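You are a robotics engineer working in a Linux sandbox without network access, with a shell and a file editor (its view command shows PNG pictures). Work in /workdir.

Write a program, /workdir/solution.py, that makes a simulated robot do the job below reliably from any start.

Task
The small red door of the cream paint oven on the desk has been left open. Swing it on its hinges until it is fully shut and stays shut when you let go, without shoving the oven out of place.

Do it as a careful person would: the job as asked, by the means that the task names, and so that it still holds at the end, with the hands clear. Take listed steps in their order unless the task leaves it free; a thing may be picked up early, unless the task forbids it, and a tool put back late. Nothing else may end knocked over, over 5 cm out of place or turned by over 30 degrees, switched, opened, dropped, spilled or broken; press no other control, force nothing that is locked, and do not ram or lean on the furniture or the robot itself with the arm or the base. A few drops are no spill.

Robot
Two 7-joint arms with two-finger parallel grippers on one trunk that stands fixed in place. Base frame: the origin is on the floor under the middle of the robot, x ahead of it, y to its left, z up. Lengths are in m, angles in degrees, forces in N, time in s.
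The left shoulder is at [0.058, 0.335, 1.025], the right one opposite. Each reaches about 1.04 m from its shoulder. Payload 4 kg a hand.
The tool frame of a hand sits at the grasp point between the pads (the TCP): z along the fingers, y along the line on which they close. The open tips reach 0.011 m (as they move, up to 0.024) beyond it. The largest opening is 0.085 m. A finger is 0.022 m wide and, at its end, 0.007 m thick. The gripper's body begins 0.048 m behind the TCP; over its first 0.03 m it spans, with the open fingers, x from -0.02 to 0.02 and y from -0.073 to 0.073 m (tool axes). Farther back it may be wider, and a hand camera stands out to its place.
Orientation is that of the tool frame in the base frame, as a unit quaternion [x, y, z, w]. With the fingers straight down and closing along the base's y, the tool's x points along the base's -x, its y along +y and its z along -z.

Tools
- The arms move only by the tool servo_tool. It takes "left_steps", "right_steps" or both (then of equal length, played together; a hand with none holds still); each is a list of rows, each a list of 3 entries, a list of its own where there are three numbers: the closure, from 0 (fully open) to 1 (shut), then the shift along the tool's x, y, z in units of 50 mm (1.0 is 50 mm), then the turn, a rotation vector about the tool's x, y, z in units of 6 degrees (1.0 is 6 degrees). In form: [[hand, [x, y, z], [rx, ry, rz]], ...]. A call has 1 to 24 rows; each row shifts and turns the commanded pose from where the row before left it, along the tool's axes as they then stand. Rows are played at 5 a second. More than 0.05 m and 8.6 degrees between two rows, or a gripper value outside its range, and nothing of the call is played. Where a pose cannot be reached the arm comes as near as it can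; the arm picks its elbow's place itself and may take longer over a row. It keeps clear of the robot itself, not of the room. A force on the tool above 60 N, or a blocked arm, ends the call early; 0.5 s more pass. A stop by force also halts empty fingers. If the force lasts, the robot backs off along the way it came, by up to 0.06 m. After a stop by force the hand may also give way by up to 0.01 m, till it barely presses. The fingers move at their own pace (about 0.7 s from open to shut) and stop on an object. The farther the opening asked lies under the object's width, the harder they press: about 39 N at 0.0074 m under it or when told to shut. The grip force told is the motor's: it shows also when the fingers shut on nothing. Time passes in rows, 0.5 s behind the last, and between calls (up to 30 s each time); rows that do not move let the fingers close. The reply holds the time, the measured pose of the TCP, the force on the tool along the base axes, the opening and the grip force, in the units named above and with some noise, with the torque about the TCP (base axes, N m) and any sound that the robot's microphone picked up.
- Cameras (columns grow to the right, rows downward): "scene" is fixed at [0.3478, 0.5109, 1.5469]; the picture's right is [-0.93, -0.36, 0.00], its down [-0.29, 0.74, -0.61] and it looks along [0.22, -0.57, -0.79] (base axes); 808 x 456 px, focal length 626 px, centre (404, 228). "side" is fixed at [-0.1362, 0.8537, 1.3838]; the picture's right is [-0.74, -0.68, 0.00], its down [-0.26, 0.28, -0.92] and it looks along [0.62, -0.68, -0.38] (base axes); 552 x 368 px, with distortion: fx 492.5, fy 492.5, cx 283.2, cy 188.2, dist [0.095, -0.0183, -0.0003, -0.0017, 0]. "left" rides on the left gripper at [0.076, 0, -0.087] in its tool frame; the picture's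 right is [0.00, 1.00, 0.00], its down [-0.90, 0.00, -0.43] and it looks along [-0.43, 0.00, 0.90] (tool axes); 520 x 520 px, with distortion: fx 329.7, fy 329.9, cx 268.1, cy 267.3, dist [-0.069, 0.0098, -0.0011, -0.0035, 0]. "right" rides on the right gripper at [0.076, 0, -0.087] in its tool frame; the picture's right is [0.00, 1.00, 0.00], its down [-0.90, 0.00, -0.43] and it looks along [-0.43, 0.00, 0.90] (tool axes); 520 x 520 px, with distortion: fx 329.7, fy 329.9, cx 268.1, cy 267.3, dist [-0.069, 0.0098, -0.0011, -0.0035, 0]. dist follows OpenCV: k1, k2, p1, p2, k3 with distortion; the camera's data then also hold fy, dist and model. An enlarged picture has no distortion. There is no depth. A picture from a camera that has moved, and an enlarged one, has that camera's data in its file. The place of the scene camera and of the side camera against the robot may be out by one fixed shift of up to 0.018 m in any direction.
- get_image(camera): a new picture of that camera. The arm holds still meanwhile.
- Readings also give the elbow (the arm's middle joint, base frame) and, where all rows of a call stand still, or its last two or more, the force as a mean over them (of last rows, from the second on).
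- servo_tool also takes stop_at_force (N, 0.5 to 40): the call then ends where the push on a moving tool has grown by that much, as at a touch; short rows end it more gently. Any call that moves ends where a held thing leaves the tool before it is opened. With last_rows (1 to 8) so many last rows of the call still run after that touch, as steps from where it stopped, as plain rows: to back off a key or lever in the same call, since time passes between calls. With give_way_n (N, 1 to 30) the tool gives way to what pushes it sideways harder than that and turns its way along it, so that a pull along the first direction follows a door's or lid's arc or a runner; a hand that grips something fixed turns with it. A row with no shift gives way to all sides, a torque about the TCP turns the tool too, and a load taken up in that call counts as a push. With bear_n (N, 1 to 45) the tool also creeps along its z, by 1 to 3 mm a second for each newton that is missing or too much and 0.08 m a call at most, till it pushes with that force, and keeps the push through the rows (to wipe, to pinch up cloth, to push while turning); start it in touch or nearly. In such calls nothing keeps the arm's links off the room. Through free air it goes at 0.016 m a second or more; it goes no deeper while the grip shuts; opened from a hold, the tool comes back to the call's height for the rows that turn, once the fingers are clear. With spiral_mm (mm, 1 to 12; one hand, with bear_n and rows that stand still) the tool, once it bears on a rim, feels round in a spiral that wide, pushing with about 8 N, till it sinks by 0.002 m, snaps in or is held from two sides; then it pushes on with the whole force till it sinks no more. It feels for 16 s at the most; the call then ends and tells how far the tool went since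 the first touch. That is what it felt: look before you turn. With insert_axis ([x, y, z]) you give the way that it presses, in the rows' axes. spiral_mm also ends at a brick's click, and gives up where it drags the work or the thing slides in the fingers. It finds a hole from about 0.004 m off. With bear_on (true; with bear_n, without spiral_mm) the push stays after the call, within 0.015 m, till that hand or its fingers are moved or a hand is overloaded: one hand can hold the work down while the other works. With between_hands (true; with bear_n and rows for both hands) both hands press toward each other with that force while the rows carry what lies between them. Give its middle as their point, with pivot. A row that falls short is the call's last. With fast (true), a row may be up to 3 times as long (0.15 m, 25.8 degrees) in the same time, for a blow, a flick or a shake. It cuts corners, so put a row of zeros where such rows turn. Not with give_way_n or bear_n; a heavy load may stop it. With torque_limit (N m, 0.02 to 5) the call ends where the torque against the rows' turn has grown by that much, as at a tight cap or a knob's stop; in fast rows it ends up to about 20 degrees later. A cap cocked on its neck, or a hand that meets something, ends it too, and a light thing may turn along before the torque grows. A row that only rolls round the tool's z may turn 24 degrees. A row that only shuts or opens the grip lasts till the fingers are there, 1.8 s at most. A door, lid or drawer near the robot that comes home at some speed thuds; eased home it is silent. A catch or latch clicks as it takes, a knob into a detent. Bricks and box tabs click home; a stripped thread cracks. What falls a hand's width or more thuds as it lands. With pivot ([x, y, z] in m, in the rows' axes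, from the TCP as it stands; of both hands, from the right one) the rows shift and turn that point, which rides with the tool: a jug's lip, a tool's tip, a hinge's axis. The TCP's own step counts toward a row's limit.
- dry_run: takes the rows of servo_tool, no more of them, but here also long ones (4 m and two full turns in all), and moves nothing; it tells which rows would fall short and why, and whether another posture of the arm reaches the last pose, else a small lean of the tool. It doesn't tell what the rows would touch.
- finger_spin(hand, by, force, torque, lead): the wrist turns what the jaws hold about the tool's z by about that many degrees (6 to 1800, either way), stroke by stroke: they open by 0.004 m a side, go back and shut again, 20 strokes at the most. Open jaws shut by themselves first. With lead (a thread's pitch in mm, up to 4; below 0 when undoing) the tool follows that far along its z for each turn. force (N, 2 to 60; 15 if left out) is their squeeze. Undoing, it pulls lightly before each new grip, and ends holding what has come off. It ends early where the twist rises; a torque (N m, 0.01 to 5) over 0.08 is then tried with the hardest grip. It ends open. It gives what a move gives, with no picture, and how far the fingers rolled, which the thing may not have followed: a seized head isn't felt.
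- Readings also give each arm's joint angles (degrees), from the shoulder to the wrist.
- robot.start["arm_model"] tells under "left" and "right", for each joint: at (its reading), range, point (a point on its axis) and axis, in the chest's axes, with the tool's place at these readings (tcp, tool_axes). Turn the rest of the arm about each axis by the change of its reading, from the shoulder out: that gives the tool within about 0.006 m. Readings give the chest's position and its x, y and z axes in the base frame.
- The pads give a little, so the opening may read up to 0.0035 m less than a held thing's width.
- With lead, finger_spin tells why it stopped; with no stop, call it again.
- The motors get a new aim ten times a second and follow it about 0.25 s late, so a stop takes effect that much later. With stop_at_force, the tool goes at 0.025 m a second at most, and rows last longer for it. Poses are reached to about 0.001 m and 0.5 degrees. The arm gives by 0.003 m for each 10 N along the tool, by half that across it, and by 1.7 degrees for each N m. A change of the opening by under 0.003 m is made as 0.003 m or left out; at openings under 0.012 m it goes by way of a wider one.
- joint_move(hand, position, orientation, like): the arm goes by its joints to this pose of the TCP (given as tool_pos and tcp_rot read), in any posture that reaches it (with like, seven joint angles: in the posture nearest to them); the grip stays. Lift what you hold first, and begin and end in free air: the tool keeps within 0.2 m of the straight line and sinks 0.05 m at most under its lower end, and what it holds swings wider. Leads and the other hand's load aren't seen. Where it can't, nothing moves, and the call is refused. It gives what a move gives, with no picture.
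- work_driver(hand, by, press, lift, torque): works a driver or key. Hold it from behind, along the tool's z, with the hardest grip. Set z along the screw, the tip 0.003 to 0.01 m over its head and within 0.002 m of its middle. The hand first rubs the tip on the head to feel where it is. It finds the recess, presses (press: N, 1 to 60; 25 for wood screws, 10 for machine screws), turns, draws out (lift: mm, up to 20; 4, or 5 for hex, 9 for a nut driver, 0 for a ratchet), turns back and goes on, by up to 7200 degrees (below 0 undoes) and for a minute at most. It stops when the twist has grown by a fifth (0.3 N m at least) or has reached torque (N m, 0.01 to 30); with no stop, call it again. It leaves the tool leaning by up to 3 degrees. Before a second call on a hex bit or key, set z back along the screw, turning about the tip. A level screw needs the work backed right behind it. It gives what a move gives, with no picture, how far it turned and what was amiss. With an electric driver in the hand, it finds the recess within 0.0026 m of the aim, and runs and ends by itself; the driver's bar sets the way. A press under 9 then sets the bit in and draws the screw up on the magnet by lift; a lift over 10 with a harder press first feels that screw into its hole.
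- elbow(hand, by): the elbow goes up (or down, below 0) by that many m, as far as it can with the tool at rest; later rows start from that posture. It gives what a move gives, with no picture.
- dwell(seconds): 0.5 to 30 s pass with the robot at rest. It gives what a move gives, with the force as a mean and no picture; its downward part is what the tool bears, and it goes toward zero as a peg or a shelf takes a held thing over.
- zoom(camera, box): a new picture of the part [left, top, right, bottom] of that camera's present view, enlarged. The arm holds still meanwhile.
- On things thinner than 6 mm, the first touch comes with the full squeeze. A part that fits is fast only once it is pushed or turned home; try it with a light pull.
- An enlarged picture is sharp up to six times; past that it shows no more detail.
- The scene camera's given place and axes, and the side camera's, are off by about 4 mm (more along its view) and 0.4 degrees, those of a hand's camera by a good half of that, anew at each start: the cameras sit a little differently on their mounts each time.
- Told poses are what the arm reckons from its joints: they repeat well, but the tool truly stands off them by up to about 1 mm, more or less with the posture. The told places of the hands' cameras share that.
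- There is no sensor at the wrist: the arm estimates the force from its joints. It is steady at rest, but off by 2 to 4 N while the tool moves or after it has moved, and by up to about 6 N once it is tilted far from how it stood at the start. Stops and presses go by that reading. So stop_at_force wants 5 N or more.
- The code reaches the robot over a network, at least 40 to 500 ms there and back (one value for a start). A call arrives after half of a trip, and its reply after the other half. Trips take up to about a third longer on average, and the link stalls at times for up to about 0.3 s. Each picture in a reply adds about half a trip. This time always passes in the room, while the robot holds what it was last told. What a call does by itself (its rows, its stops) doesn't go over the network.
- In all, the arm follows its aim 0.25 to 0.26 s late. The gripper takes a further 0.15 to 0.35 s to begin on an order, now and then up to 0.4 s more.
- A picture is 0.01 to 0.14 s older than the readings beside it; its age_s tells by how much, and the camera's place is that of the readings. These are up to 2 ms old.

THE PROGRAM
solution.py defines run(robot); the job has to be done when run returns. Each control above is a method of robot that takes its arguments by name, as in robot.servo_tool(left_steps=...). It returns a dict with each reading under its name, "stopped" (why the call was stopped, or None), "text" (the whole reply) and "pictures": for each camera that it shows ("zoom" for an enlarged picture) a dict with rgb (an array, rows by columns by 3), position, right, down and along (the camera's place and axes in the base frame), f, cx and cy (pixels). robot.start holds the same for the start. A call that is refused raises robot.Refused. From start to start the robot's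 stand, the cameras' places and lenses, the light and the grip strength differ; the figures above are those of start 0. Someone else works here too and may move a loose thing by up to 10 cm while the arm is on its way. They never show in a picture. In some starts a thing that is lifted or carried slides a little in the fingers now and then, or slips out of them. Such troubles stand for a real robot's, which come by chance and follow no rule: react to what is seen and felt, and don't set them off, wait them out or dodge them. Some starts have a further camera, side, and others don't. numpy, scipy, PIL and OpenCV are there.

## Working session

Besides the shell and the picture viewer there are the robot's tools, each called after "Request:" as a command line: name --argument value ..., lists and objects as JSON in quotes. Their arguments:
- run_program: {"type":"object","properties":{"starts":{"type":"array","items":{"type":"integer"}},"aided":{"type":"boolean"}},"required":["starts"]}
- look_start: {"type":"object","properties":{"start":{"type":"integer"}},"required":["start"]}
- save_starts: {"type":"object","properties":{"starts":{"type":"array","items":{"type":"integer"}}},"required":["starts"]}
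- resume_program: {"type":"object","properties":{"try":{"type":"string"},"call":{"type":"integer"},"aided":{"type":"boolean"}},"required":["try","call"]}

Start 0 reads:
time_s: 0.0
left_tool_pos: [0.4793, 0.256, 1.0775]
left_tcp_rot: [0.0, 1.0, 0.0, 0.0]
left_wrist_force: [0.0, 0.0, 0.0]
left_torque: [0.0, 0.0, 0.0]
left_width: 0.0853
left_finger_force: 0.1
left_joint angles: [-18.3, 20.3, -41.0, 81.0, 13.3, 83.6, 157.6]
left_elbow: [0.193, 0.381, 1.421]
right_tool_pos: [0.5319, -0.1098, 1.0216]
right_tcp_rot: [0.0, 1.0, 0.0, 0.0]
right_wrist_force: [0.0, 0.0, 0.0]
right_torque: [0.0, 0.0, 0.0]
right_width: 0.0853
right_finger_force: 0.1
right_joint angles: [13.7, 31.8, -20.1, 69.8, 10.6, 80.2, 147.2]
right_elbow: [0.2751, -0.283, 1.383]
chest position: [-0.0002, 0.0001, 1.0248]
chest axes: [[1.0, 0.0004, 0.0], [-0.0004, 1.0, 0.0], [0.0, 0.0, 1.0]]
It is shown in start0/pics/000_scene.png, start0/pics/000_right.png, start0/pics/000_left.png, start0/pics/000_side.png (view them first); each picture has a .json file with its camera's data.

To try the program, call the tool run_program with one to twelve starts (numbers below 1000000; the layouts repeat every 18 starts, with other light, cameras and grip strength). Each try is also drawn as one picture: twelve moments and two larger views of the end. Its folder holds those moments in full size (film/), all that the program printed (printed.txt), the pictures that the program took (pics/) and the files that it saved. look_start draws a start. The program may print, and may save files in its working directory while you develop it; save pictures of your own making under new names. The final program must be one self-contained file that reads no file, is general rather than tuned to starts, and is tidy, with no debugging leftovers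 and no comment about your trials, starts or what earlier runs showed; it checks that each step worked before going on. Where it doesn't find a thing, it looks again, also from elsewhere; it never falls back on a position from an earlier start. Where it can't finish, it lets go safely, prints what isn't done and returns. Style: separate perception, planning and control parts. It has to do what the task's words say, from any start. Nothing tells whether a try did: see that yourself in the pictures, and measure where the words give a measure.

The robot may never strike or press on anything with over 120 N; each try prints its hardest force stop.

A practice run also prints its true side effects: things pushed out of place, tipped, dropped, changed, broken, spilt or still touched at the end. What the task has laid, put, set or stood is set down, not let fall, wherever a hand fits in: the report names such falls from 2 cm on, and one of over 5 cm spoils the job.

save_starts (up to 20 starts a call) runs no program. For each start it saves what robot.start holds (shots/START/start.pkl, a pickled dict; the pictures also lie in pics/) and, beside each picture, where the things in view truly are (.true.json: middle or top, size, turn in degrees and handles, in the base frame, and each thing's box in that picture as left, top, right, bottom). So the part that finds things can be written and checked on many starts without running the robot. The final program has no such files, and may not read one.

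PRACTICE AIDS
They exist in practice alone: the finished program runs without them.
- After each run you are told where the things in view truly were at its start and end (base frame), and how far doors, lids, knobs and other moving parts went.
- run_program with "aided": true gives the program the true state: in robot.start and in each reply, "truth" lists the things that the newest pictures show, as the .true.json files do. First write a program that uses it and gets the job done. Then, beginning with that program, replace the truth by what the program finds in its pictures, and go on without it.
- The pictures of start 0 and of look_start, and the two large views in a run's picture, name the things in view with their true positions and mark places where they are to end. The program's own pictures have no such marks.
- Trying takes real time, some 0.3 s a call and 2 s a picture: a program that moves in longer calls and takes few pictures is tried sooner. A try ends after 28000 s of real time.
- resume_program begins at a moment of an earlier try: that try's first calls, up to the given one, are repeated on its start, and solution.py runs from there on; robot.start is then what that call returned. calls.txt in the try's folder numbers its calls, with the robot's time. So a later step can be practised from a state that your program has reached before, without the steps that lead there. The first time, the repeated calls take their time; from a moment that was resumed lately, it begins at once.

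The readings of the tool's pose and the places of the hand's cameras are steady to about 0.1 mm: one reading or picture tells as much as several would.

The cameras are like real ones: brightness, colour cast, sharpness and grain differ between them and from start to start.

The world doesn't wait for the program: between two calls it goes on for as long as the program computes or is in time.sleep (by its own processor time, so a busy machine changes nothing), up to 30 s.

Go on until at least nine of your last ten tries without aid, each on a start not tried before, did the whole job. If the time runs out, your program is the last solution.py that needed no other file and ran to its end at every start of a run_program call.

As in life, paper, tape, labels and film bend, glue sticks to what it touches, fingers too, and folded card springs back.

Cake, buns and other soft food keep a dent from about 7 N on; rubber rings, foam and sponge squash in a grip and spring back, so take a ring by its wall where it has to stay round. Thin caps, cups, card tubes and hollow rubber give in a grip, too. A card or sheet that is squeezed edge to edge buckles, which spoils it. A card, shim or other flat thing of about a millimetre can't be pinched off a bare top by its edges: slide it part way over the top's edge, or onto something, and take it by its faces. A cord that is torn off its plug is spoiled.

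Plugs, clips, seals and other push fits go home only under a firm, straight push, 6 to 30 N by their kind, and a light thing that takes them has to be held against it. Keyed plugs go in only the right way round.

```bash
cd /workdir; ls -la; ls -R start0 | head -50; for f in start0/pics/*.json; do echo $f; cat $f; echo; done
```

```text
total 16
drwxr-xr-x  4 agent agent 4096 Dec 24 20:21 .
drwxr-xr-x 22 root  root  4096 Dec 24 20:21 ..
drwxr-xr-x  2 agent agent 4096 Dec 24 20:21 pics
drwxr-xr-x  3 agent agent 4096 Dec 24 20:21 start0
start0:
pics

start0/pics:
000_left.json
000_left.png
000_right.json
000_right.png
000_scene.json
000_scene.png
000_side.json
000_side.png
start0/pics/000_left.json
{"position": [0.4037, 0.2557, 1.1648], "right": [-0.0002, 1.0, -0.0001], "down": [0.9023, 0.0002, 0.431], "along": [0.431, -0.0, -0.9023], "f": 329.7, "cx": 268.1, "cy": 267.3, "fy": 329.9, "dist": [-0.069, 0.0098, -0.0011, -0.0035, 0], "model": "radial", "age_s": 0.023}
start0/pics/000_right.json
{"position": [0.4556, -0.1106, 1.1082], "right": [-0.0008, 1.0, 0.0004], "down": [0.9028, 0.0007, 0.4302], "along": [0.4302, 0.0007, -0.9028], "f": 329.7, "cx": 268.1, "cy": 267.3, "fy": 329.9, "dist": [-0.069, 0.0098, -0.0011, -0.0035, 0], "model": "radial", "age_s": 0.042}
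start0/pics/000_scene.json
{"position": [0.3478, 0.5109, 1.5469], "right": [-0.9313, -0.3644, 0.0], "down": [-0.2892, 0.739, -0.6084], "along": [0.2217, -0.5666, -0.7936], "f": 626.4, "cx": 404.0, "cy": 228.0, "age_s": 0.032}
start0/pics/000_side.json
{"position": [-0.1362, 0.8537, 1.3838], "right": [-0.7363, -0.6767, 0.0], "down": [-0.2595, 0.2824, -0.9235], "along": [0.6249, -0.68, -0.3835], "f": 492.5, "cx": 283.2, "cy": 188.2, "fy": 492.5, "dist": [0.095, -0.0183, -0.0003, -0.0017, 0], "model": "radial", "age_s": 0.043}
```

View /workdir/start0/pics/000_scene.png

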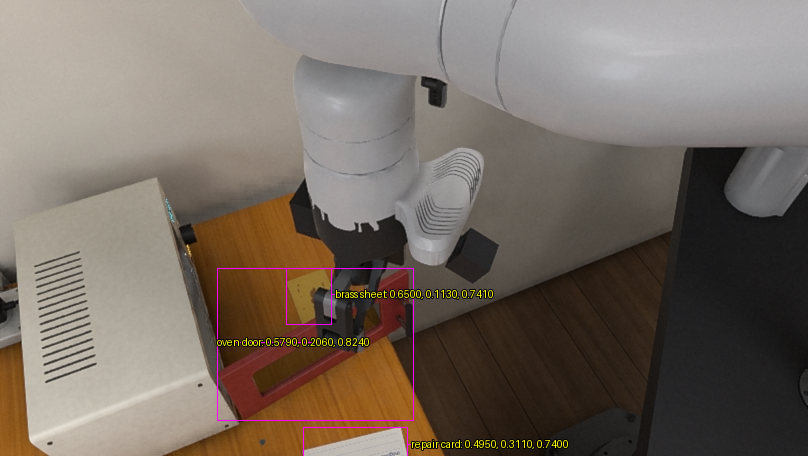

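View /workdir/start0/pics/000_right.png

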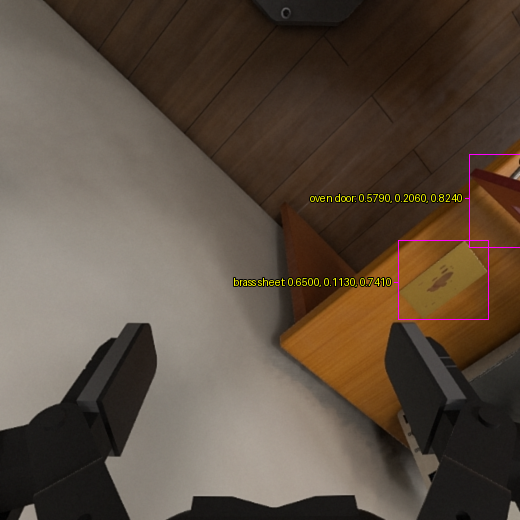

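View /workdir/start0/pics/000_left.png

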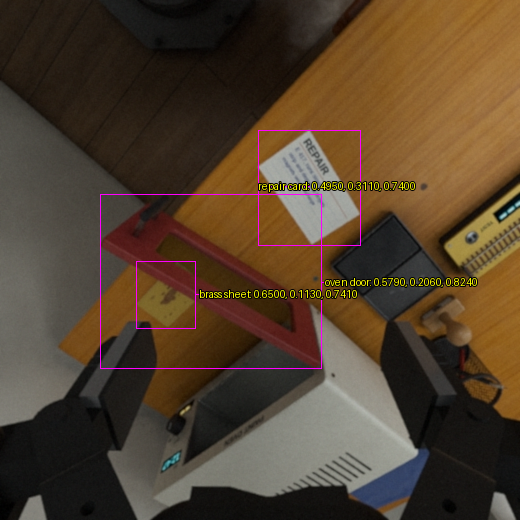

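View /workdir/start0/pics/000_side.png

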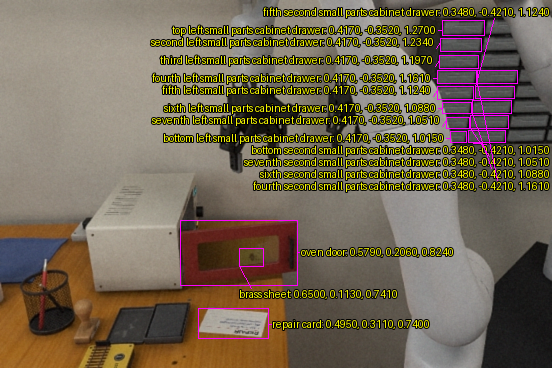

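Request:
save_starts --starts '[0,1,2,3,4,5,6,7,8,9,10,11,12,13,14,15,16,17]'

```text
shots/0: start.pkl, pics/000_scene.true.json, pics/000_right.true.json, pics/000_left.true.json, pics/000_side.true.json
shots/1: start.pkl, pics/000_scene.true.json, pics/000_right.true.json, pics/000_left.true.json, pics/000_side.true.json
shots/2: start.pkl, pics/000_scene.true.json, pics/000_right.true.json, pics/000_left.true.json, pics/000_side.true.json
shots/3: start.pkl, pics/000_scene.true.json, pics/000_right.true.json, pics/000_left.true.json, pics/000_side.true.json
shots/4: start.pkl, pics/000_scene.true.json, pics/000_right.true.json, pics/000_left.true.json, pics/000_side.true.json
shots/5: start.pkl, pics/000_scene.true.json, pics/000_right.true.json, pics/000_left.true.json, pics/000_side.true.json
shots/6: start.pkl, pics/000_scene.true.json, pics/000_right.true.json, pics/000_left.true.json, pics/000_side.true.json
shots/7: start.pkl, pics/000_scene.true.json, pics/000_right.true.json, pics/000_left.true.json, pics/000_side.true.json
shots/8: start.pkl, pics/000_scene.true.json, pics/000_right.true.json, pics/000_left.true.json, pics/000_side.true.json
shots/9: start.pkl, pics/000_scene.true.json, pics/000_right.true.json, pics/000_left.true.json, pics/000_side.true.json
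shots/10: start.pkl, pics/000_scene.true.json, pics/000_right.true.json, pics/000_left.true.json, pics/000_side.true.json
shots/11: start.pkl, pics/000_scene.true.json, pics/000_right.true.json, pics/000_left.true.json, pics/000_side.true.json
shots/12: start.pkl, pics/000_scene.true.json, pics/000_right.true.json, pics/000_left.true.json, pics/000_side.true.json
shots/13: start.pkl, pics/000_scene.true.json, pics/000_right.true.json, pics/000_left.true.json, pics/000_side.true.json
shots/14: start.pkl, pics/000_scene.true.json, pics/000_right.true.json, pics/000_left.true.json, pics/000_side.true.json
shots/15: start.pkl, pics/000_scene.true.json, pics/000_right.true.json, pics/000_left.true.json, pics/000_side.true.json
shots/16: start.pkl, pics/000_scene.true.json, pics/000_right.true.json, pics/000_left.true.json, pics/000_side.true.json
shots/17: start.pkl, pics/000_scene.true.json, pics/000_right.true.json, pics/000_left.true.json, pics/000_side.true.json
```

```bash
cd /workdir; ls -R shots/0 shots/1; cat shots/0/pics/000_scene.true.json; echo; cat shots/0/pics/000_left.true.json; echo; python3 -c "
import pickle
s=pickle.load(open('shots/0/start.pkl','rb'))
for k,v in s.items():
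    if k=='pictures':
        for c,p in v.items(): print(c,{a:(b if a!='rgb' else b.shape) for a,b in p.items()})
    else: print(k,repr(v))
"; nproc; python3 -V; python3 -c "import cv2,scipy,numpy;print(cv2.__version__,scipy.__version__,numpy.__version__)"
```

```text
shots/0:
pics
start.pkl

shots/0/pics:
000_left.json
000_left.png
000_left.true.json
000_right.json
000_right.png
000_right.true.json
000_scene.json
000_scene.png
000_scene.true.json
000_side.json
000_side.png
000_side.true.json

shots/1:
pics
start.pkl

shots/1/pics:
000_left.json
000_left.png
000_left.true.json
000_right.json
000_right.png
000_right.true.json
000_scene.json
000_scene.png
000_scene.true.json
000_side.json
000_side.png
000_side.true.json
{"time_s": 0.0, "things": [{"name": "oven door", "centre": [0.579, 0.206, 0.824], "handles": [[0.493, 0.138, 0.824]], "moves": "turns", "axis": [0.0, 0.0, -1.0], "pivot": [0.655, 0.313, 0.82], "now": 80.0, "shut_open": [0.0, 110.0], "box": [217, 268, 413, 420]}, {"name": "bottom left small parts cabinet drawer", "centre": [0.417, -0.352, 1.015], "handles": [[0.359, -0.294, 1.026]], "moves": "slides", "axis": [-0.71, 0.71, 0.0], "now": 0.0, "shut_open": [0.0, 0.125]}, {"name": "seventh left small parts cabinet drawer", "centre": [0.417, -0.352, 1.051], "handles": [[0.359, -0.294, 1.063]], "moves": "slides", "axis": [-0.71, 0.71, 0.0], "now": 0.0, "shut_open": [0.0, 0.125]}, {"name": "sixth left small parts cabinet drawer", "centre": [0.417, -0.352, 1.088], "handles": [[0.359, -0.294, 1.099]], "moves": "slides", "axis": [-0.71, 0.71, 0.0], "now": 0.0, "shut_open": [0.0, 0.125]}, {"name": "fifth left small parts cabinet drawer", "centre": [0.417, -0.352, 1.124], "handles": [[0.359, -0.294, 1.136]], "moves": "slides", "axis": [-0.71, 0.71, 0.0], "now": 0.0,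 "shut_open": [0.0, 0.125]}, {"name": "fourth left small parts cabinet drawer", "centre": [0.417, -0.352, 1.161], "handles": [[0.359, -0.294, 1.172]], "moves": "slides", "axis": [-0.71, 0.71, 0.0], "now": 0.0, "shut_open": [0.0, 0.125]}, {"name": "third left small parts cabinet drawer", "centre": [0.417, -0.352, 1.197], "handles": [[0.359, -0.294, 1.209]], "moves": "slides", "axis": [-0.71, 0.71, 0.0], "now": 0.0, "shut_open": [0.0, 0.125]}, {"name": "second left small parts cabinet drawer", "centre": [0.417, -0.352, 1.234], "handles": [[0.359, -0.294, 1.245]], "moves": "slides", "axis": [-0.71, 0.71, 0.0], "now": 0.0, "shut_open": [0.0, 0.125]}, {"name": "repair card", "centre": [0.495, 0.311, 0.74], "size": [0.127, 0.076, 0.0], "yaw": 35.0, "tilt": 0, "foot_top_z": [0.74, 0.74], "box": [303, 427, 407, 456]}, {"name": "bottom second small parts cabinet drawer", "centre": [0.348, -0.421, 1.015], "handles": [[0.29, -0.363, 1.026]], "moves": "slides", "axis": [-0.71, 0.71, 0.0], "now": 0.0, "shut_open": [0.0, 0.125]}, {"name": "seventh second small parts cabinet drawer", "centre": [0.348, -0.421, 1.051], "handles": [[0.29, -0.363, 1.063]], "moves": "slides", "axis": [-0.71, 0.71, 0.0], "now": 0.0, "shut_open": [0.0, 0.125]}, {"name": "top left small parts cabinet drawer", "centre": [0.417, -0.352, 1.27], "handles": [[0.359, -0.294, 1.282]], "moves": "slides", "axis": [-0.71, 0.71, 0.0], "now": 0.0, "shut_open": [0.0, 0.125]}, {"name": "sixth second small parts cabinet drawer", "centre": [0.348, -0.421, 1.088], "handles": [[0.29, -0.363, 1.099]], "moves": "slides", "axis": [-0.71, 0.71, 0.0], "now": 0.0, "shut_open": [0.0, 0.125]}, {"name": "fifth second small parts cabinet drawer", "centre": [0.348, -0.421, 1.124], "handles": [[0.29, -0.363, 1.136]], "moves": "slides", "axis":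 [-0.71, 0.71, 0.0], "now": 0.0, "shut_open": [0.0, 0.125]}, {"name": "brass sheet", "centre": [0.65, 0.113, 0.741], "size": [0.1, 0.06, 0.002], "yaw": -45.0, "tilt": 0, "foot_top_z": [0.74, 0.741], "box": [286, 268, 331, 324]}, {"name": "fourth second small parts cabinet drawer", "centre": [0.348, -0.421, 1.161], "handles": [[0.29, -0.363, 1.172]], "moves": "slides", "axis": [-0.71, 0.71, 0.0], "now": 0.0, "shut_open": [0.0, 0.125]}]}
{"time_s": 0.0, "things": [{"name": "oven door", "centre": [0.579, 0.206, 0.824], "handles": [[0.493, 0.138, 0.824]], "moves": "turns", "axis": [0.0, 0.0, -1.0], "pivot": [0.655, 0.313, 0.82], "now": 80.0, "shut_open": [0.0, 110.0], "box": [100, 194, 321, 368]}, {"name": "bottom left small parts cabinet drawer", "centre": [0.417, -0.352, 1.015], "handles": [[0.359, -0.294, 1.026]], "moves": "slides", "axis": [-0.71, 0.71, 0.0], "now": 0.0, "shut_open": [0.0, 0.125]}, {"name": "seventh left small parts cabinet drawer", "centre": [0.417, -0.352, 1.051], "handles": [[0.359, -0.294, 1.063]], "moves": "slides", "axis": [-0.71, 0.71, 0.0], "now": 0.0, "shut_open": [0.0, 0.125]}, {"name": "sixth left small parts cabinet drawer", "centre": [0.417, -0.352, 1.088], "handles": [[0.359, -0.294, 1.099]], "moves": "slides", "axis": [-0.71, 0.71, 0.0], "now": 0.0, "shut_open": [0.0, 0.125]}, {"name": "fifth left small parts cabinet drawer", "centre": [0.417, -0.352, 1.124], "handles": [[0.359, -0.294, 1.136]], "moves": "slides", "axis": [-0.71, 0.71, 0.0], "now": 0.0, "shut_open": [0.0, 0.125]}, {"name": "fourth left small parts cabinet drawer", "centre": [0.417, -0.352, 1.161], "handles": [[0.359, -0.294, 1.172]], "moves": "slides", "axis": [-0.71, 0.71, 0.0], "now": 0.0, "shut_open": [0.0, 0.125]}, {"name": "third left small parts cabinet drawer", "centre":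 [0.417, -0.352, 1.197], "handles": [[0.359, -0.294, 1.209]], "moves": "slides", "axis": [-0.71, 0.71, 0.0], "now": 0.0, "shut_open": [0.0, 0.125]}, {"name": "second left small parts cabinet drawer", "centre": [0.417, -0.352, 1.234], "handles": [[0.359, -0.294, 1.245]], "moves": "slides", "axis": [-0.71, 0.71, 0.0], "now": 0.0, "shut_open": [0.0, 0.125]}, {"name": "repair card", "centre": [0.495, 0.311, 0.74], "size": [0.127, 0.076, 0.0], "yaw": 35.0, "tilt": 0, "foot_top_z": [0.74, 0.74], "box": [258, 130, 360, 245]}, {"name": "bottom second small parts cabinet drawer", "centre": [0.348, -0.421, 1.015], "handles": [[0.29, -0.363, 1.026]], "moves": "slides", "axis": [-0.71, 0.71, 0.0], "now": 0.0, "shut_open": [0.0, 0.125]}, {"name": "seventh second small parts cabinet drawer", "centre": [0.348, -0.421, 1.051], "handles": [[0.29, -0.363, 1.063]], "moves": "slides", "axis": [-0.71, 0.71, 0.0], "now": 0.0, "shut_open": [0.0, 0.125]}, {"name": "top left small parts cabinet drawer", "centre": [0.417, -0.352, 1.27], "handles": [[0.359, -0.294, 1.282]], "moves": "slides", "axis": [-0.71, 0.71, 0.0], "now": 0.0, "shut_open": [0.0, 0.125]}, {"name": "sixth second small parts cabinet drawer", "centre": [0.348, -0.421, 1.088], "handles": [[0.29, -0.363, 1.099]], "moves": "slides", "axis": [-0.71, 0.71, 0.0], "now": 0.0, "shut_open": [0.0, 0.125]}, {"name": "fifth second small parts cabinet drawer", "centre": [0.348, -0.421, 1.124], "handles": [[0.29, -0.363, 1.136]], "moves": "slides", "axis": [-0.71, 0.71, 0.0], "now": 0.0, "shut_open": [0.0, 0.125]}, {"name": "brass sheet", "centre": [0.65, 0.113, 0.741], "size": [0.1, 0.06, 0.002], "yaw": -45.0, "tilt": 0, "foot_top_z": [0.74, 0.741], "box": [136, 261, 195, 328]}, {"name": "fourth second small parts cabinet drawer", "centre": [0.348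, -0.421, 1.161], "handles": [[0.29, -0.363, 1.172]], "moves": "slides", "axis": [-0.71, 0.71, 0.0], "now": 0.0, "shut_open": [0.0, 0.125]}]}
stopped None
text 'time_s: 0.0\nleft_tool_pos: [0.4793, 0.256, 1.0775]\nleft_tcp_rot: [0.0, 1.0, 0.0, 0.0]\nleft_wrist_force: [0.0, 0.0, 0.0]\nleft_torque: [0.0, 0.0, 0.0]\nleft_width: 0.0853\nleft_finger_force: 0.1\nleft_joint angles: [-18.3, 20.3, -41.0, 81.0, 13.3, 83.6, 157.6]\nleft_elbow: [0.193, 0.381, 1.421]\nright_tool_pos: [0.5319, -0.1098, 1.0216]\nright_tcp_rot: [0.0, 1.0, 0.0, 0.0]\nright_wrist_force: [0.0, 0.0, 0.0]\nright_torque: [0.0, 0.0, 0.0]\nright_width: 0.0853\nright_finger_force: 0.1\nright_joint angles: [13.7, 31.8, -20.1, 69.8, 10.6, 80.2, 147.2]\nright_elbow: [0.2751, -0.283, 1.383]\nchest position: [-0.0002, 0.0001, 1.0248]\nchest axes: [[1.0, 0.0004, 0.0], [-0.0004, 1.0, 0.0], [0.0, 0.0, 1.0]]'
time_s 0.0
left_tool_pos [0.4793, 0.256, 1.0775]
left_tcp_rot [0.0, 1.0, 0.0, 0.0]
left_wrist_force [0.0, 0.0, 0.0]
left_torque [0.0, 0.0, 0.0]
left_width 0.0853
left_finger_force 0.1
left_joint angles [-18.3, 20.3, -41.0, 81.0, 13.3, 83.6, 157.6]
left_elbow [0.193, 0.381, 1.421]
right_tool_pos [0.5319, -0.1098, 1.0216]
right_tcp_rot [0.0, 1.0, 0.0, 0.0]
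right_wrist_force [0.0, 0.0, 0.0]
right_torque [0.0, 0.0, 0.0]
right_width 0.0853
right_finger_force 0.1
right_joint angles [13.7, 31.8, -20.1, 69.8, 10.6, 80.2, 147.2]
right_elbow [0.2751, -0.283, 1.383]
chest position [-0.0002, 0.0001, 1.0248]
chest axes [[1.0, 0.0004, 0.0], [-0.0004, 1.0, 0.0], [0.0, 0.0, 1.0]]
scene {'position': array([0.3478, 0.5109, 1.5469]), 'right': array([-0.9313, -0.3644,  0.    ]), 'down': array([-0.2892,  0.739 , -0.6084]), 'along': array([ 0.2217, -0.5666, -0.7936]), 'f': 626.4, 'cx': 404.0, 'cy': 228.0, 'age_s': 0.032, 'rgb': (456, 808, 3)}
right {'position': array([ 0.4556, -0.1106,  1.1082]), 'right': array([-8.e-04,  1.e+00,  4.e-04]), 'down': array([9.028e-01, 7.000e-04, 4.302e-01]), 'along': array([ 4.302e-01,  7.000e-04, -9.028e-01]), 'f': 329.7, 'cx': 268.1, 'cy': 267.3, 'fy': 329.9, 'dist': array([-0.069 ,  0.0098, -0.0011, -0.0035,  0.    ]), 'model': 'radial', 'age_s': 0.042, 'rgb': (520, 520, 3)}
left {'position': array([0.4037, 0.2557, 1.1648]), 'right': array([-2.e-04,  1.e+00, -1.e-04]), 'down': array([9.023e-01, 2.000e-04, 4.310e-01]), 'along': array([ 0.431 , -0.    , -0.9023]), 'f': 329.7, 'cx': 268.1, 'cy': 267.3, 'fy': 329.9, 'dist': array([-0.069 ,  0.0098, -0.0011, -0.0035,  0.    ]), 'model': 'radial', 'age_s': 0.023, 'rgb': (520, 520, 3)}
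side {'position': array([-0.1362,  0.8537,  1.3838]), 'right': array([-0.7363, -0.6767,  0.    ]), 'down': array([-0.2595,  0.2824, -0.9235]), 'along': array([ 0.6249, -0.68  , -0.3835]), 'f': 492.5, 'cx': 283.2, 'cy': 188.2, 'fy': 492.5, 'dist': array([ 0.095 , -0.0183, -0.0003, -0.0017,  0.    ]), 'model': 'radial', 'age_s': 0.043, 'rgb': (368, 552, 3)}
arm_model {'left': {'at': [-18.27, 20.33, -40.99, 80.99, 13.25, 83.56, 157.57], 'range': [[-175.0, 175.0], [-126.0, 126.0], [-175.0, 175.0], [2.0, 145.0], [-175.0, 175.0], [-117.0, 117.0], [-175.0, 175.0]], 'point': [[0.06, 0.33, -0.1284], [0.0583, 0.3351, 0.0], [0.1257, 0.3641, 0.1973], [0.1929, 0.3812, 0.396], [0.3822, 0.2964, 0.3741], [0.4794, 0.2561, 0.3622], [0.4793, 0.2559, 0.1948]], 'axis': [[0.0, 0.0, -1.0], [-0.3135, 0.9496, 0.0], [0.3299, 0.1089, 0.9377], [0.3475, 0.9096, -0.2279], [0.9186, -0.379, -0.1121], [0.3814, 0.9244, -0.0001], [0.0001, -0.0002, -1.0]], 'slides': [False, False, False, False, False, False, False], 'tcp': [0.4794, 0.2559, 0.0527], 'tool_axes': [[-1.0, -0.0002, -0.0001], [-0.0002, 1.0, -0.0002], [0.0001, -0.0002, -1.0]]}, 'right': {'at': [13.7, 31.82, -20.09, 69.76, 10.57, 80.2, 147.24], 'range': [[-175.0, 175.0], [-126.0, 126.0], [-175.0, 175.0], [2.0, 145.0], [-175.0, 175.0], [-117.0, 117.0], [-175.0, 175.0]], 'point': [[0.06, -0.33, -0.1284], [0.0613, -0.3352, 0.0], [0.1706, -0.3152, 0.1788], [0.2751, -0.2835, 0.3587], [0.4445, -0.1669, 0.3243], [0.5322, -0.1103, 0.3062], [0.532, -0.1101, 0.1387]], 'axis': [[0.0, 0.0, 1.0], [-0.2368, 0.9716, 0.0], [-0.5123, -0.1248, -0.8497], [-0.5059, 0.8434, 0.1811], [-0.8283, -0.5336, 0.1707], [-0.5415, 0.8407, 0.0003], [0.0006, 0.0, 1.0]], 'slides': [False, False, False, False, False, False, False], 'tcp': [0.5319, -0.1101, -0.0033], 'tool_axes': [[-1.0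, -0.0005, 0.0006], [-0.0005, 1.0, 0.0], [-0.0006, 0.0, -1.0]]}}
2
Python 3.13.15
4.12.0 1.16.1 2.3.5
```

```bash
cd /workdir; cat > summ.py <<'E'
import pickle,json,sys,glob,numpy as np
for i in map(int,sys.argv[1:]):
    s=pickle.load(open(f'shots/{i}/start.pkl','rb'))
    th={}
    for f in glob.glob(f'shots/{i}/pics/*.true.json'):
        for t in json.load(open(f))['things']:
            th.setdefault(t['name'],t)
    d=th.get('oven door')
    print(i,list(s['pictures']),'L',s['left_tool_pos'],s['left_tcp_rot'],'R',s['right_tool_pos'],s['right_tcp_rot'])
    if d:
        v=np.array(d['centre'])-d['pivot']
        a=np.degrees(np.arctan2(v[1],v[0]))
        print('   ',{k:d[k] for k in d if k not in('name','box','moves')},'dir %.1f shutdir %.1f r %.3f'%(a,a-d['axis'][2]*d['now'],np.hypot(*v[:2])))
    print('    ',[(n,t['centre']) for n,t in th.items() if 'cabinet' not in n and n!='oven door'])
E
python3 summ.py $(seq 0 17)
cat > mont.py <<'E'
import pickle,sys,numpy as np,cv2
out=sys.argv[1]
rows=[]
for i in map(int,sys.argv[2:]):
    s=pickle.load(open(f'shots/{i}/start.pkl','rb'))
    ims=[]
    for c,w in (('scene',600),('left',340),('right',340),('side',500)):
        im=s['pictures'][c]['rgb'] if c in s['pictures'] else np.zeros((10,10,3),np.uint8)
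        im=cv2.resize(im,(w,340),interpolation=cv2.INTER_AREA); ims.append(im)
    r=np.hstack(ims).copy(); cv2.putText(r,str(i),(5,25),0,1,(0,255,0),2); rows.append(r)
cv2.imwrite(out,np.vstack(rows)[...,::-1])
E
mkdir -p dev; python3 mont.py dev/m0.png 0 1 2 3; python3 mont.py dev/m1.png 4 5 6 7; python3 mont.py dev/m2.png 8 9 10 11; python3 mont.py dev/m3.png 12 13 14 15;  python3 mont.py dev/m4.png 16 17
```

```text
0 ['scene', 'right', 'left', 'side'] L [0.4793, 0.256, 1.0775] [0.0, 1.0, 0.0, 0.0] R [0.5319, -0.1098, 1.0216] [0.0, 1.0, 0.0, 0.0]
    {'centre': [0.579, 0.206, 0.824], 'handles': [[0.493, 0.138, 0.824]], 'axis': [0.0, 0.0, -1.0], 'pivot': [0.655, 0.313, 0.82], 'now': 80.0, 'shut_open': [0.0, 110.0]} dir -125.4 shutdir -45.4 r 0.131
     [('repair card', [0.495, 0.311, 0.74]), ('brass sheet', [0.65, 0.113, 0.741])]
1 ['scene', 'right', 'left', 'side'] L [0.489, 0.3677, 1.0495] [0.0, 1.0, 0.001, 0.0] R [0.5358, -0.0905, 1.0077] [0.0, 1.0, 0.0, 0.0]
    {'centre': [0.65, 0.277, 0.824], 'handles': [[0.564, 0.209, 0.824]], 'axis': [0.0, 0.0, -1.0], 'pivot': [0.725, 0.384, 0.82], 'now': 80.0, 'shut_open': [0.0, 110.0]} dir -125.0 shutdir -45.0 r 0.131
     [('repair card', [0.566, 0.382, 0.74]), ('ink pad', [0.678, 0.502, 0.748])]
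2 ['scene', 'right', 'left', 'side'] L [0.4651, 0.281, 1.0369] [0.003, 1.0, 0.001, 0.001] R [0.5244, -0.1433, 1.0076] [0.0, 1.0, 0.001, 0.001]
    {'centre': [0.65, 0.206, 0.824], 'handles': [[0.564, 0.138, 0.824]], 'axis': [0.0, 0.0, -1.0], 'pivot': [0.725, 0.313, 0.82], 'now': 80.0, 'shut_open': [0.0, 110.0]} dir -125.0 shutdir -45.0 r 0.131
     [('repair card', [0.566, 0.311, 0.74]), ('ink pad', [0.678, 0.431, 0.748])]
3 ['scene', 'right', 'left', 'side'] L [0.4897, 0.3343, 1.0402] [-0.001, 1.0, 0.0, 0.0] R [0.5316, -0.1118, 1.0252] [-0.001, 1.0, 0.0, 0.0]
    {'centre': [0.615, 0.171, 0.824], 'handles': [[0.529, 0.102, 0.824]], 'axis': [0.0, 0.0, -1.0], 'pivot': [0.69, 0.277, 0.82], 'now': 80.0, 'shut_open': [0.0, 110.0]} dir -125.3 shutdir -45.3 r 0.130
     [('repair card', [0.53, 0.276, 0.74]), ('ink pad', [0.643, 0.396, 0.748]), ('test key of the track tester', [0.585, 0.494, 0.762]), ('track tester', [0.555, 0.555, 0.756]), ('brass sheet', [0.686, 0.078, 0.741])]
4 ['scene', 'right', 'left', 'side'] L [0.4801, 0.2555, 1.0507] [0.001, 1.0, 0.0, 0.001] R [0.5176, -0.1652, 1.0312] [0.001, 1.0, 0.001, -0.001]
    {'centre': [0.579, 0.206, 0.824], 'handles': [[0.493, 0.138, 0.824]], 'axis': [0.0, 0.0, -1.0], 'pivot': [0.655, 0.313, 0.82], 'now': 80.0, 'shut_open': [0.0, 110.0]} dir -125.4 shutdir -45.4 r 0.131
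     [('repair card', [0.495, 0.311, 0.74]), ('ink pad', [0.608, 0.431, 0.748]), ('brass sheet', [0.651, 0.113, 0.741])]
5 ['scene', 'right', 'left', 'side'] L [0.4773, 0.4236, 1.0256] [0.0, 1.0, 0.0, 0.001] R [0.4542, -0.0763, 1.0831] [0.0, 1.0, 0.0, 0.0]
    {'centre': [0.65, 0.277, 0.824], 'handles': [[0.564, 0.208, 0.824]], 'axis': [0.0, 0.0, -1.0], 'pivot': [0.725, 0.383, 0.82], 'now': 80.0, 'shut_open': [0.0, 110.0]} dir -125.3 shutdir -45.3 r 0.130
     [('repair card', [0.566, 0.382, 0.74])]
6 ['scene', 'right', 'left', 'side'] L [0.47, 0.2719, 1.0038] [0.0, 1.0, 0.0, 0.0] R [0.5205, -0.1558, 0.986] [-0.001, 1.0, 0.0, 0.0]
    {'centre': [0.65, 0.206, 0.824], 'handles': [[0.564, 0.138, 0.824]], 'axis': [0.0, 0.0, -1.0], 'pivot': [0.725, 0.313, 0.82], 'now': 80.0, 'shut_open': [0.0, 110.0]} dir -125.0 shutdir -45.0 r 0.131
     [('repair card', [0.566, 0.311, 0.74]), ('ink pad', [0.678, 0.431, 0.748]), ('test key of the track tester', [0.621, 0.529, 0.762]), ('brass sheet', [0.721, 0.113, 0.741]), ('track tester', [0.59, 0.591, 0.756])]
7 ['scene', 'right', 'left', 'side'] L [0.4569, 0.2944, 1.0863] [-0.001, 1.0, 0.0, 0.0] R [0.5153, -0.1721, 0.9868] [-0.001, 1.0, 0.001, 0.0]
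    {'centre': [0.615, 0.171, 0.824], 'handles': [[0.529, 0.102, 0.824]], 'axis': [0.0, 0.0, -1.0], 'pivot': [0.69, 0.277, 0.82], 'now': 80.0, 'shut_open': [0.0, 110.0]} dir -125.3 shutdir -45.3 r 0.130
     [('repair card', [0.53, 0.276, 0.74]), ('brass sheet', [0.686, 0.078, 0.741]), ('ink pad', [0.643, 0.396, 0.748])]
8 ['scene', 'right', 'left', 'side'] L [0.4665, 0.2788, 1.0343] [-0.001, 1.0, -0.001, 0.0] R [0.4461, -0.1111, 1.0504] [0.003, 1.0, 0.001, 0.0]
    {'centre': [0.579, 0.206, 0.824], 'handles': [[0.493, 0.138, 0.824]], 'axis': [0.0, 0.0, -1.0], 'pivot': [0.655, 0.313, 0.82], 'now': 80.0, 'shut_open': [0.0, 110.0]} dir -125.4 shutdir -45.4 r 0.131
     [('repair card', [0.495, 0.311, 0.74]), ('ink pad', [0.608, 0.431, 0.748]), ('test key of the track tester', [0.55, 0.529, 0.762]), ('brass sheet', [0.651, 0.113, 0.741]), ('rubber stamp', [0.679, 0.523, 0.779]), ('track tester', [0.52, 0.59, 0.756]), ('paint oven', [0.836, 0.27, 0.822])]
9 ['scene', 'right', 'left', 'side'] L [0.4905, 0.4292, 1.0701] [0.0, 1.0, 0.0, 0.001] R [0.3748, -0.0238, 1.0216] [-0.001, 1.0, 0.0, 0.0]
    {'centre': [0.65, 0.277, 0.824], 'handles': [[0.564, 0.209, 0.824]], 'axis': [0.0, 0.0, -1.0], 'pivot': [0.725, 0.384, 0.82], 'now': 80.0, 'shut_open': [0.0, 110.0]} dir -125.0 shutdir -45.0 r 0.131
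     [('repair card', [0.566, 0.382, 0.74]), ('ink pad', [0.678, 0.502, 0.748]), ('test key of the track tester', [0.621, 0.6, 0.762]), ('track tester', [0.59, 0.661, 0.756]), ('rubber stamp', [0.749, 0.594, 0.779])]
10 ['scene', 'right', 'left', 'side'] L [0.4632, 0.2844, 1.0743] [-0.001, 1.0, 0.0, 0.0] R [0.5164, -0.1695, 0.9951] [0.0, 1.0, 0.0, 0.0]
    {'centre': [0.65, 0.206, 0.824], 'handles': [[0.564, 0.138, 0.824]], 'axis': [0.0, 0.0, -1.0], 'pivot': [0.725, 0.313, 0.82], 'now': 80.0, 'shut_open': [0.0, 110.0]} dir -125.0 shutdir -45.0 r 0.131
     [('repair card', [0.566, 0.311, 0.74]), ('ink pad', [0.678, 0.431, 0.748])]
11 ['scene', 'right', 'left', 'side'] L [0.4503, 0.3046, 1.0415] [0.0, 1.0, 0.0, 0.001] R [0.5169, -0.1678, 1.0437] [0.0, 1.0, 0.0, 0.0]
    {'centre': [0.615, 0.171, 0.824], 'handles': [[0.529, 0.102, 0.824]], 'axis': [0.0, 0.0, -1.0], 'pivot': [0.69, 0.277, 0.82], 'now': 80.0, 'shut_open': [0.0, 110.0]} dir -125.3 shutdir -45.3 r 0.130
     [('repair card', [0.53, 0.276, 0.74]), ('ink pad', [0.643, 0.396, 0.748]), ('test key of the track tester', [0.585, 0.494, 0.762]), ('track tester', [0.555, 0.555, 0.756]), ('rubber stamp', [0.714, 0.488, 0.779]), ('brass sheet', [0.686, 0.078, 0.741])]
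12 ['scene', 'right', 'left', 'side'] L [0.4792, 0.256, 1.0288] [0.0, 1.0, 0.0, 0.0] R [0.5368, -0.0843, 0.9971] [-0.001, 1.0, 0.0, 0.0]
    {'centre': [0.65, 0.206, 0.824], 'handles': [[0.564, 0.138, 0.824]], 'axis': [0.0, 0.0, -1.0], 'pivot': [0.725, 0.313, 0.82], 'now': 80.0, 'shut_open': [0.0, 110.0]} dir -125.0 shutdir -45.0 r 0.131
     [('repair card', [0.566, 0.311, 0.74]), ('brass sheet', [0.721, 0.113, 0.741]), ('ink pad', [0.678, 0.431, 0.748]), ('test key of the track tester', [0.621, 0.529, 0.762]), ('track tester', [0.59, 0.591, 0.756])]
13 ['scene', 'right', 'left', 'side'] L [0.4123, 0.2036, 1.0785] [0.0, 1.0, 0.0, 0.0] R [0.517, -0.1677, 1.0355] [0.0, 1.0, 0.0, 0.0]
    {'centre': [0.615, 0.171, 0.824], 'handles': [[0.529, 0.102, 0.824]], 'axis': [0.0, 0.0, -1.0], 'pivot': [0.69, 0.277, 0.82], 'now': 80.0, 'shut_open': [0.0, 110.0]} dir -125.3 shutdir -45.3 r 0.130
     [('repair card', [0.53, 0.276, 0.74])]
14 ['scene', 'right', 'left', 'side'] L [0.4054, 0.2154, 1.0847] [0.001, 1.0, 0.0, 0.0] R [0.5287, -0.1242, 1.0046] [-0.001, 1.0, 0.0, 0.0]
    {'centre': [0.65, 0.206, 0.824], 'handles': [[0.564, 0.138, 0.824]], 'axis': [0.0, 0.0, -1.0], 'pivot': [0.725, 0.313, 0.82], 'now': 80.0, 'shut_open': [0.0, 110.0]} dir -125.0 shutdir -45.0 r 0.131
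     [('repair card', [0.566, 0.311, 0.74]), ('brass sheet', [0.721, 0.113, 0.741])]
15 ['scene', 'right', 'left', 'side'] L [0.4498, 0.3055, 1.0605] [0.0, 1.0, 0.0, 0.0] R [0.4494, -0.0969, 1.0801] [0.0, 1.0, 0.0, 0.0]
    {'centre': [0.615, 0.171, 0.824], 'handles': [[0.529, 0.102, 0.824]], 'axis': [0.0, 0.0, -1.0], 'pivot': [0.69, 0.277, 0.82], 'now': 80.0, 'shut_open': [0.0, 110.0]} dir -125.3 shutdir -45.3 r 0.130
     [('repair card', [0.53, 0.276, 0.74]), ('ink pad', [0.643, 0.396, 0.748]), ('test key of the track tester', [0.585, 0.494, 0.762]), ('track tester', [0.555, 0.555, 0.756]), ('rubber stamp', [0.714, 0.488, 0.779])]
16 ['scene', 'right', 'left', 'side'] L [0.4671, 0.2782, 1.058] [0.0, 1.0, 0.0, 0.001] R [0.4523, -0.0842, 1.0782] [0.0, 1.0, 0.0, 0.0]
    {'centre': [0.65, 0.206, 0.824], 'handles': [[0.564, 0.138, 0.824]], 'axis': [0.0, 0.0, -1.0], 'pivot': [0.725, 0.313, 0.82], 'now': 80.0, 'shut_open': [0.0, 110.0]} dir -125.0 shutdir -45.0 r 0.131
     [('repair card', [0.566, 0.311, 0.74])]
17 ['scene', 'right', 'left', 'side'] L [0.4651, 0.2809, 1.0745] [-0.001, 1.0, 0.0, 0.0] R [0.4415, -0.1301, 1.0668] [0.0, 1.0, 0.0, 0.0]
    {'centre': [0.615, 0.171, 0.824], 'handles': [[0.529, 0.102, 0.824]], 'axis': [0.0, 0.0, -1.0], 'pivot': [0.69, 0.277, 0.82], 'now': 80.0, 'shut_open': [0.0, 110.0]} dir -125.3 shutdir -45.3 r 0.130
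     [('repair card', [0.53, 0.276, 0.74]), ('ink pad', [0.643, 0.396, 0.748]), ('test key of the track tester', [0.585, 0.494, 0.762]), ('track tester', [0.555, 0.555, 0.756]), ('rubber stamp', [0.714, 0.488, 0.779]), ('brass sheet', [0.686, 0.078, 0.741])]
```

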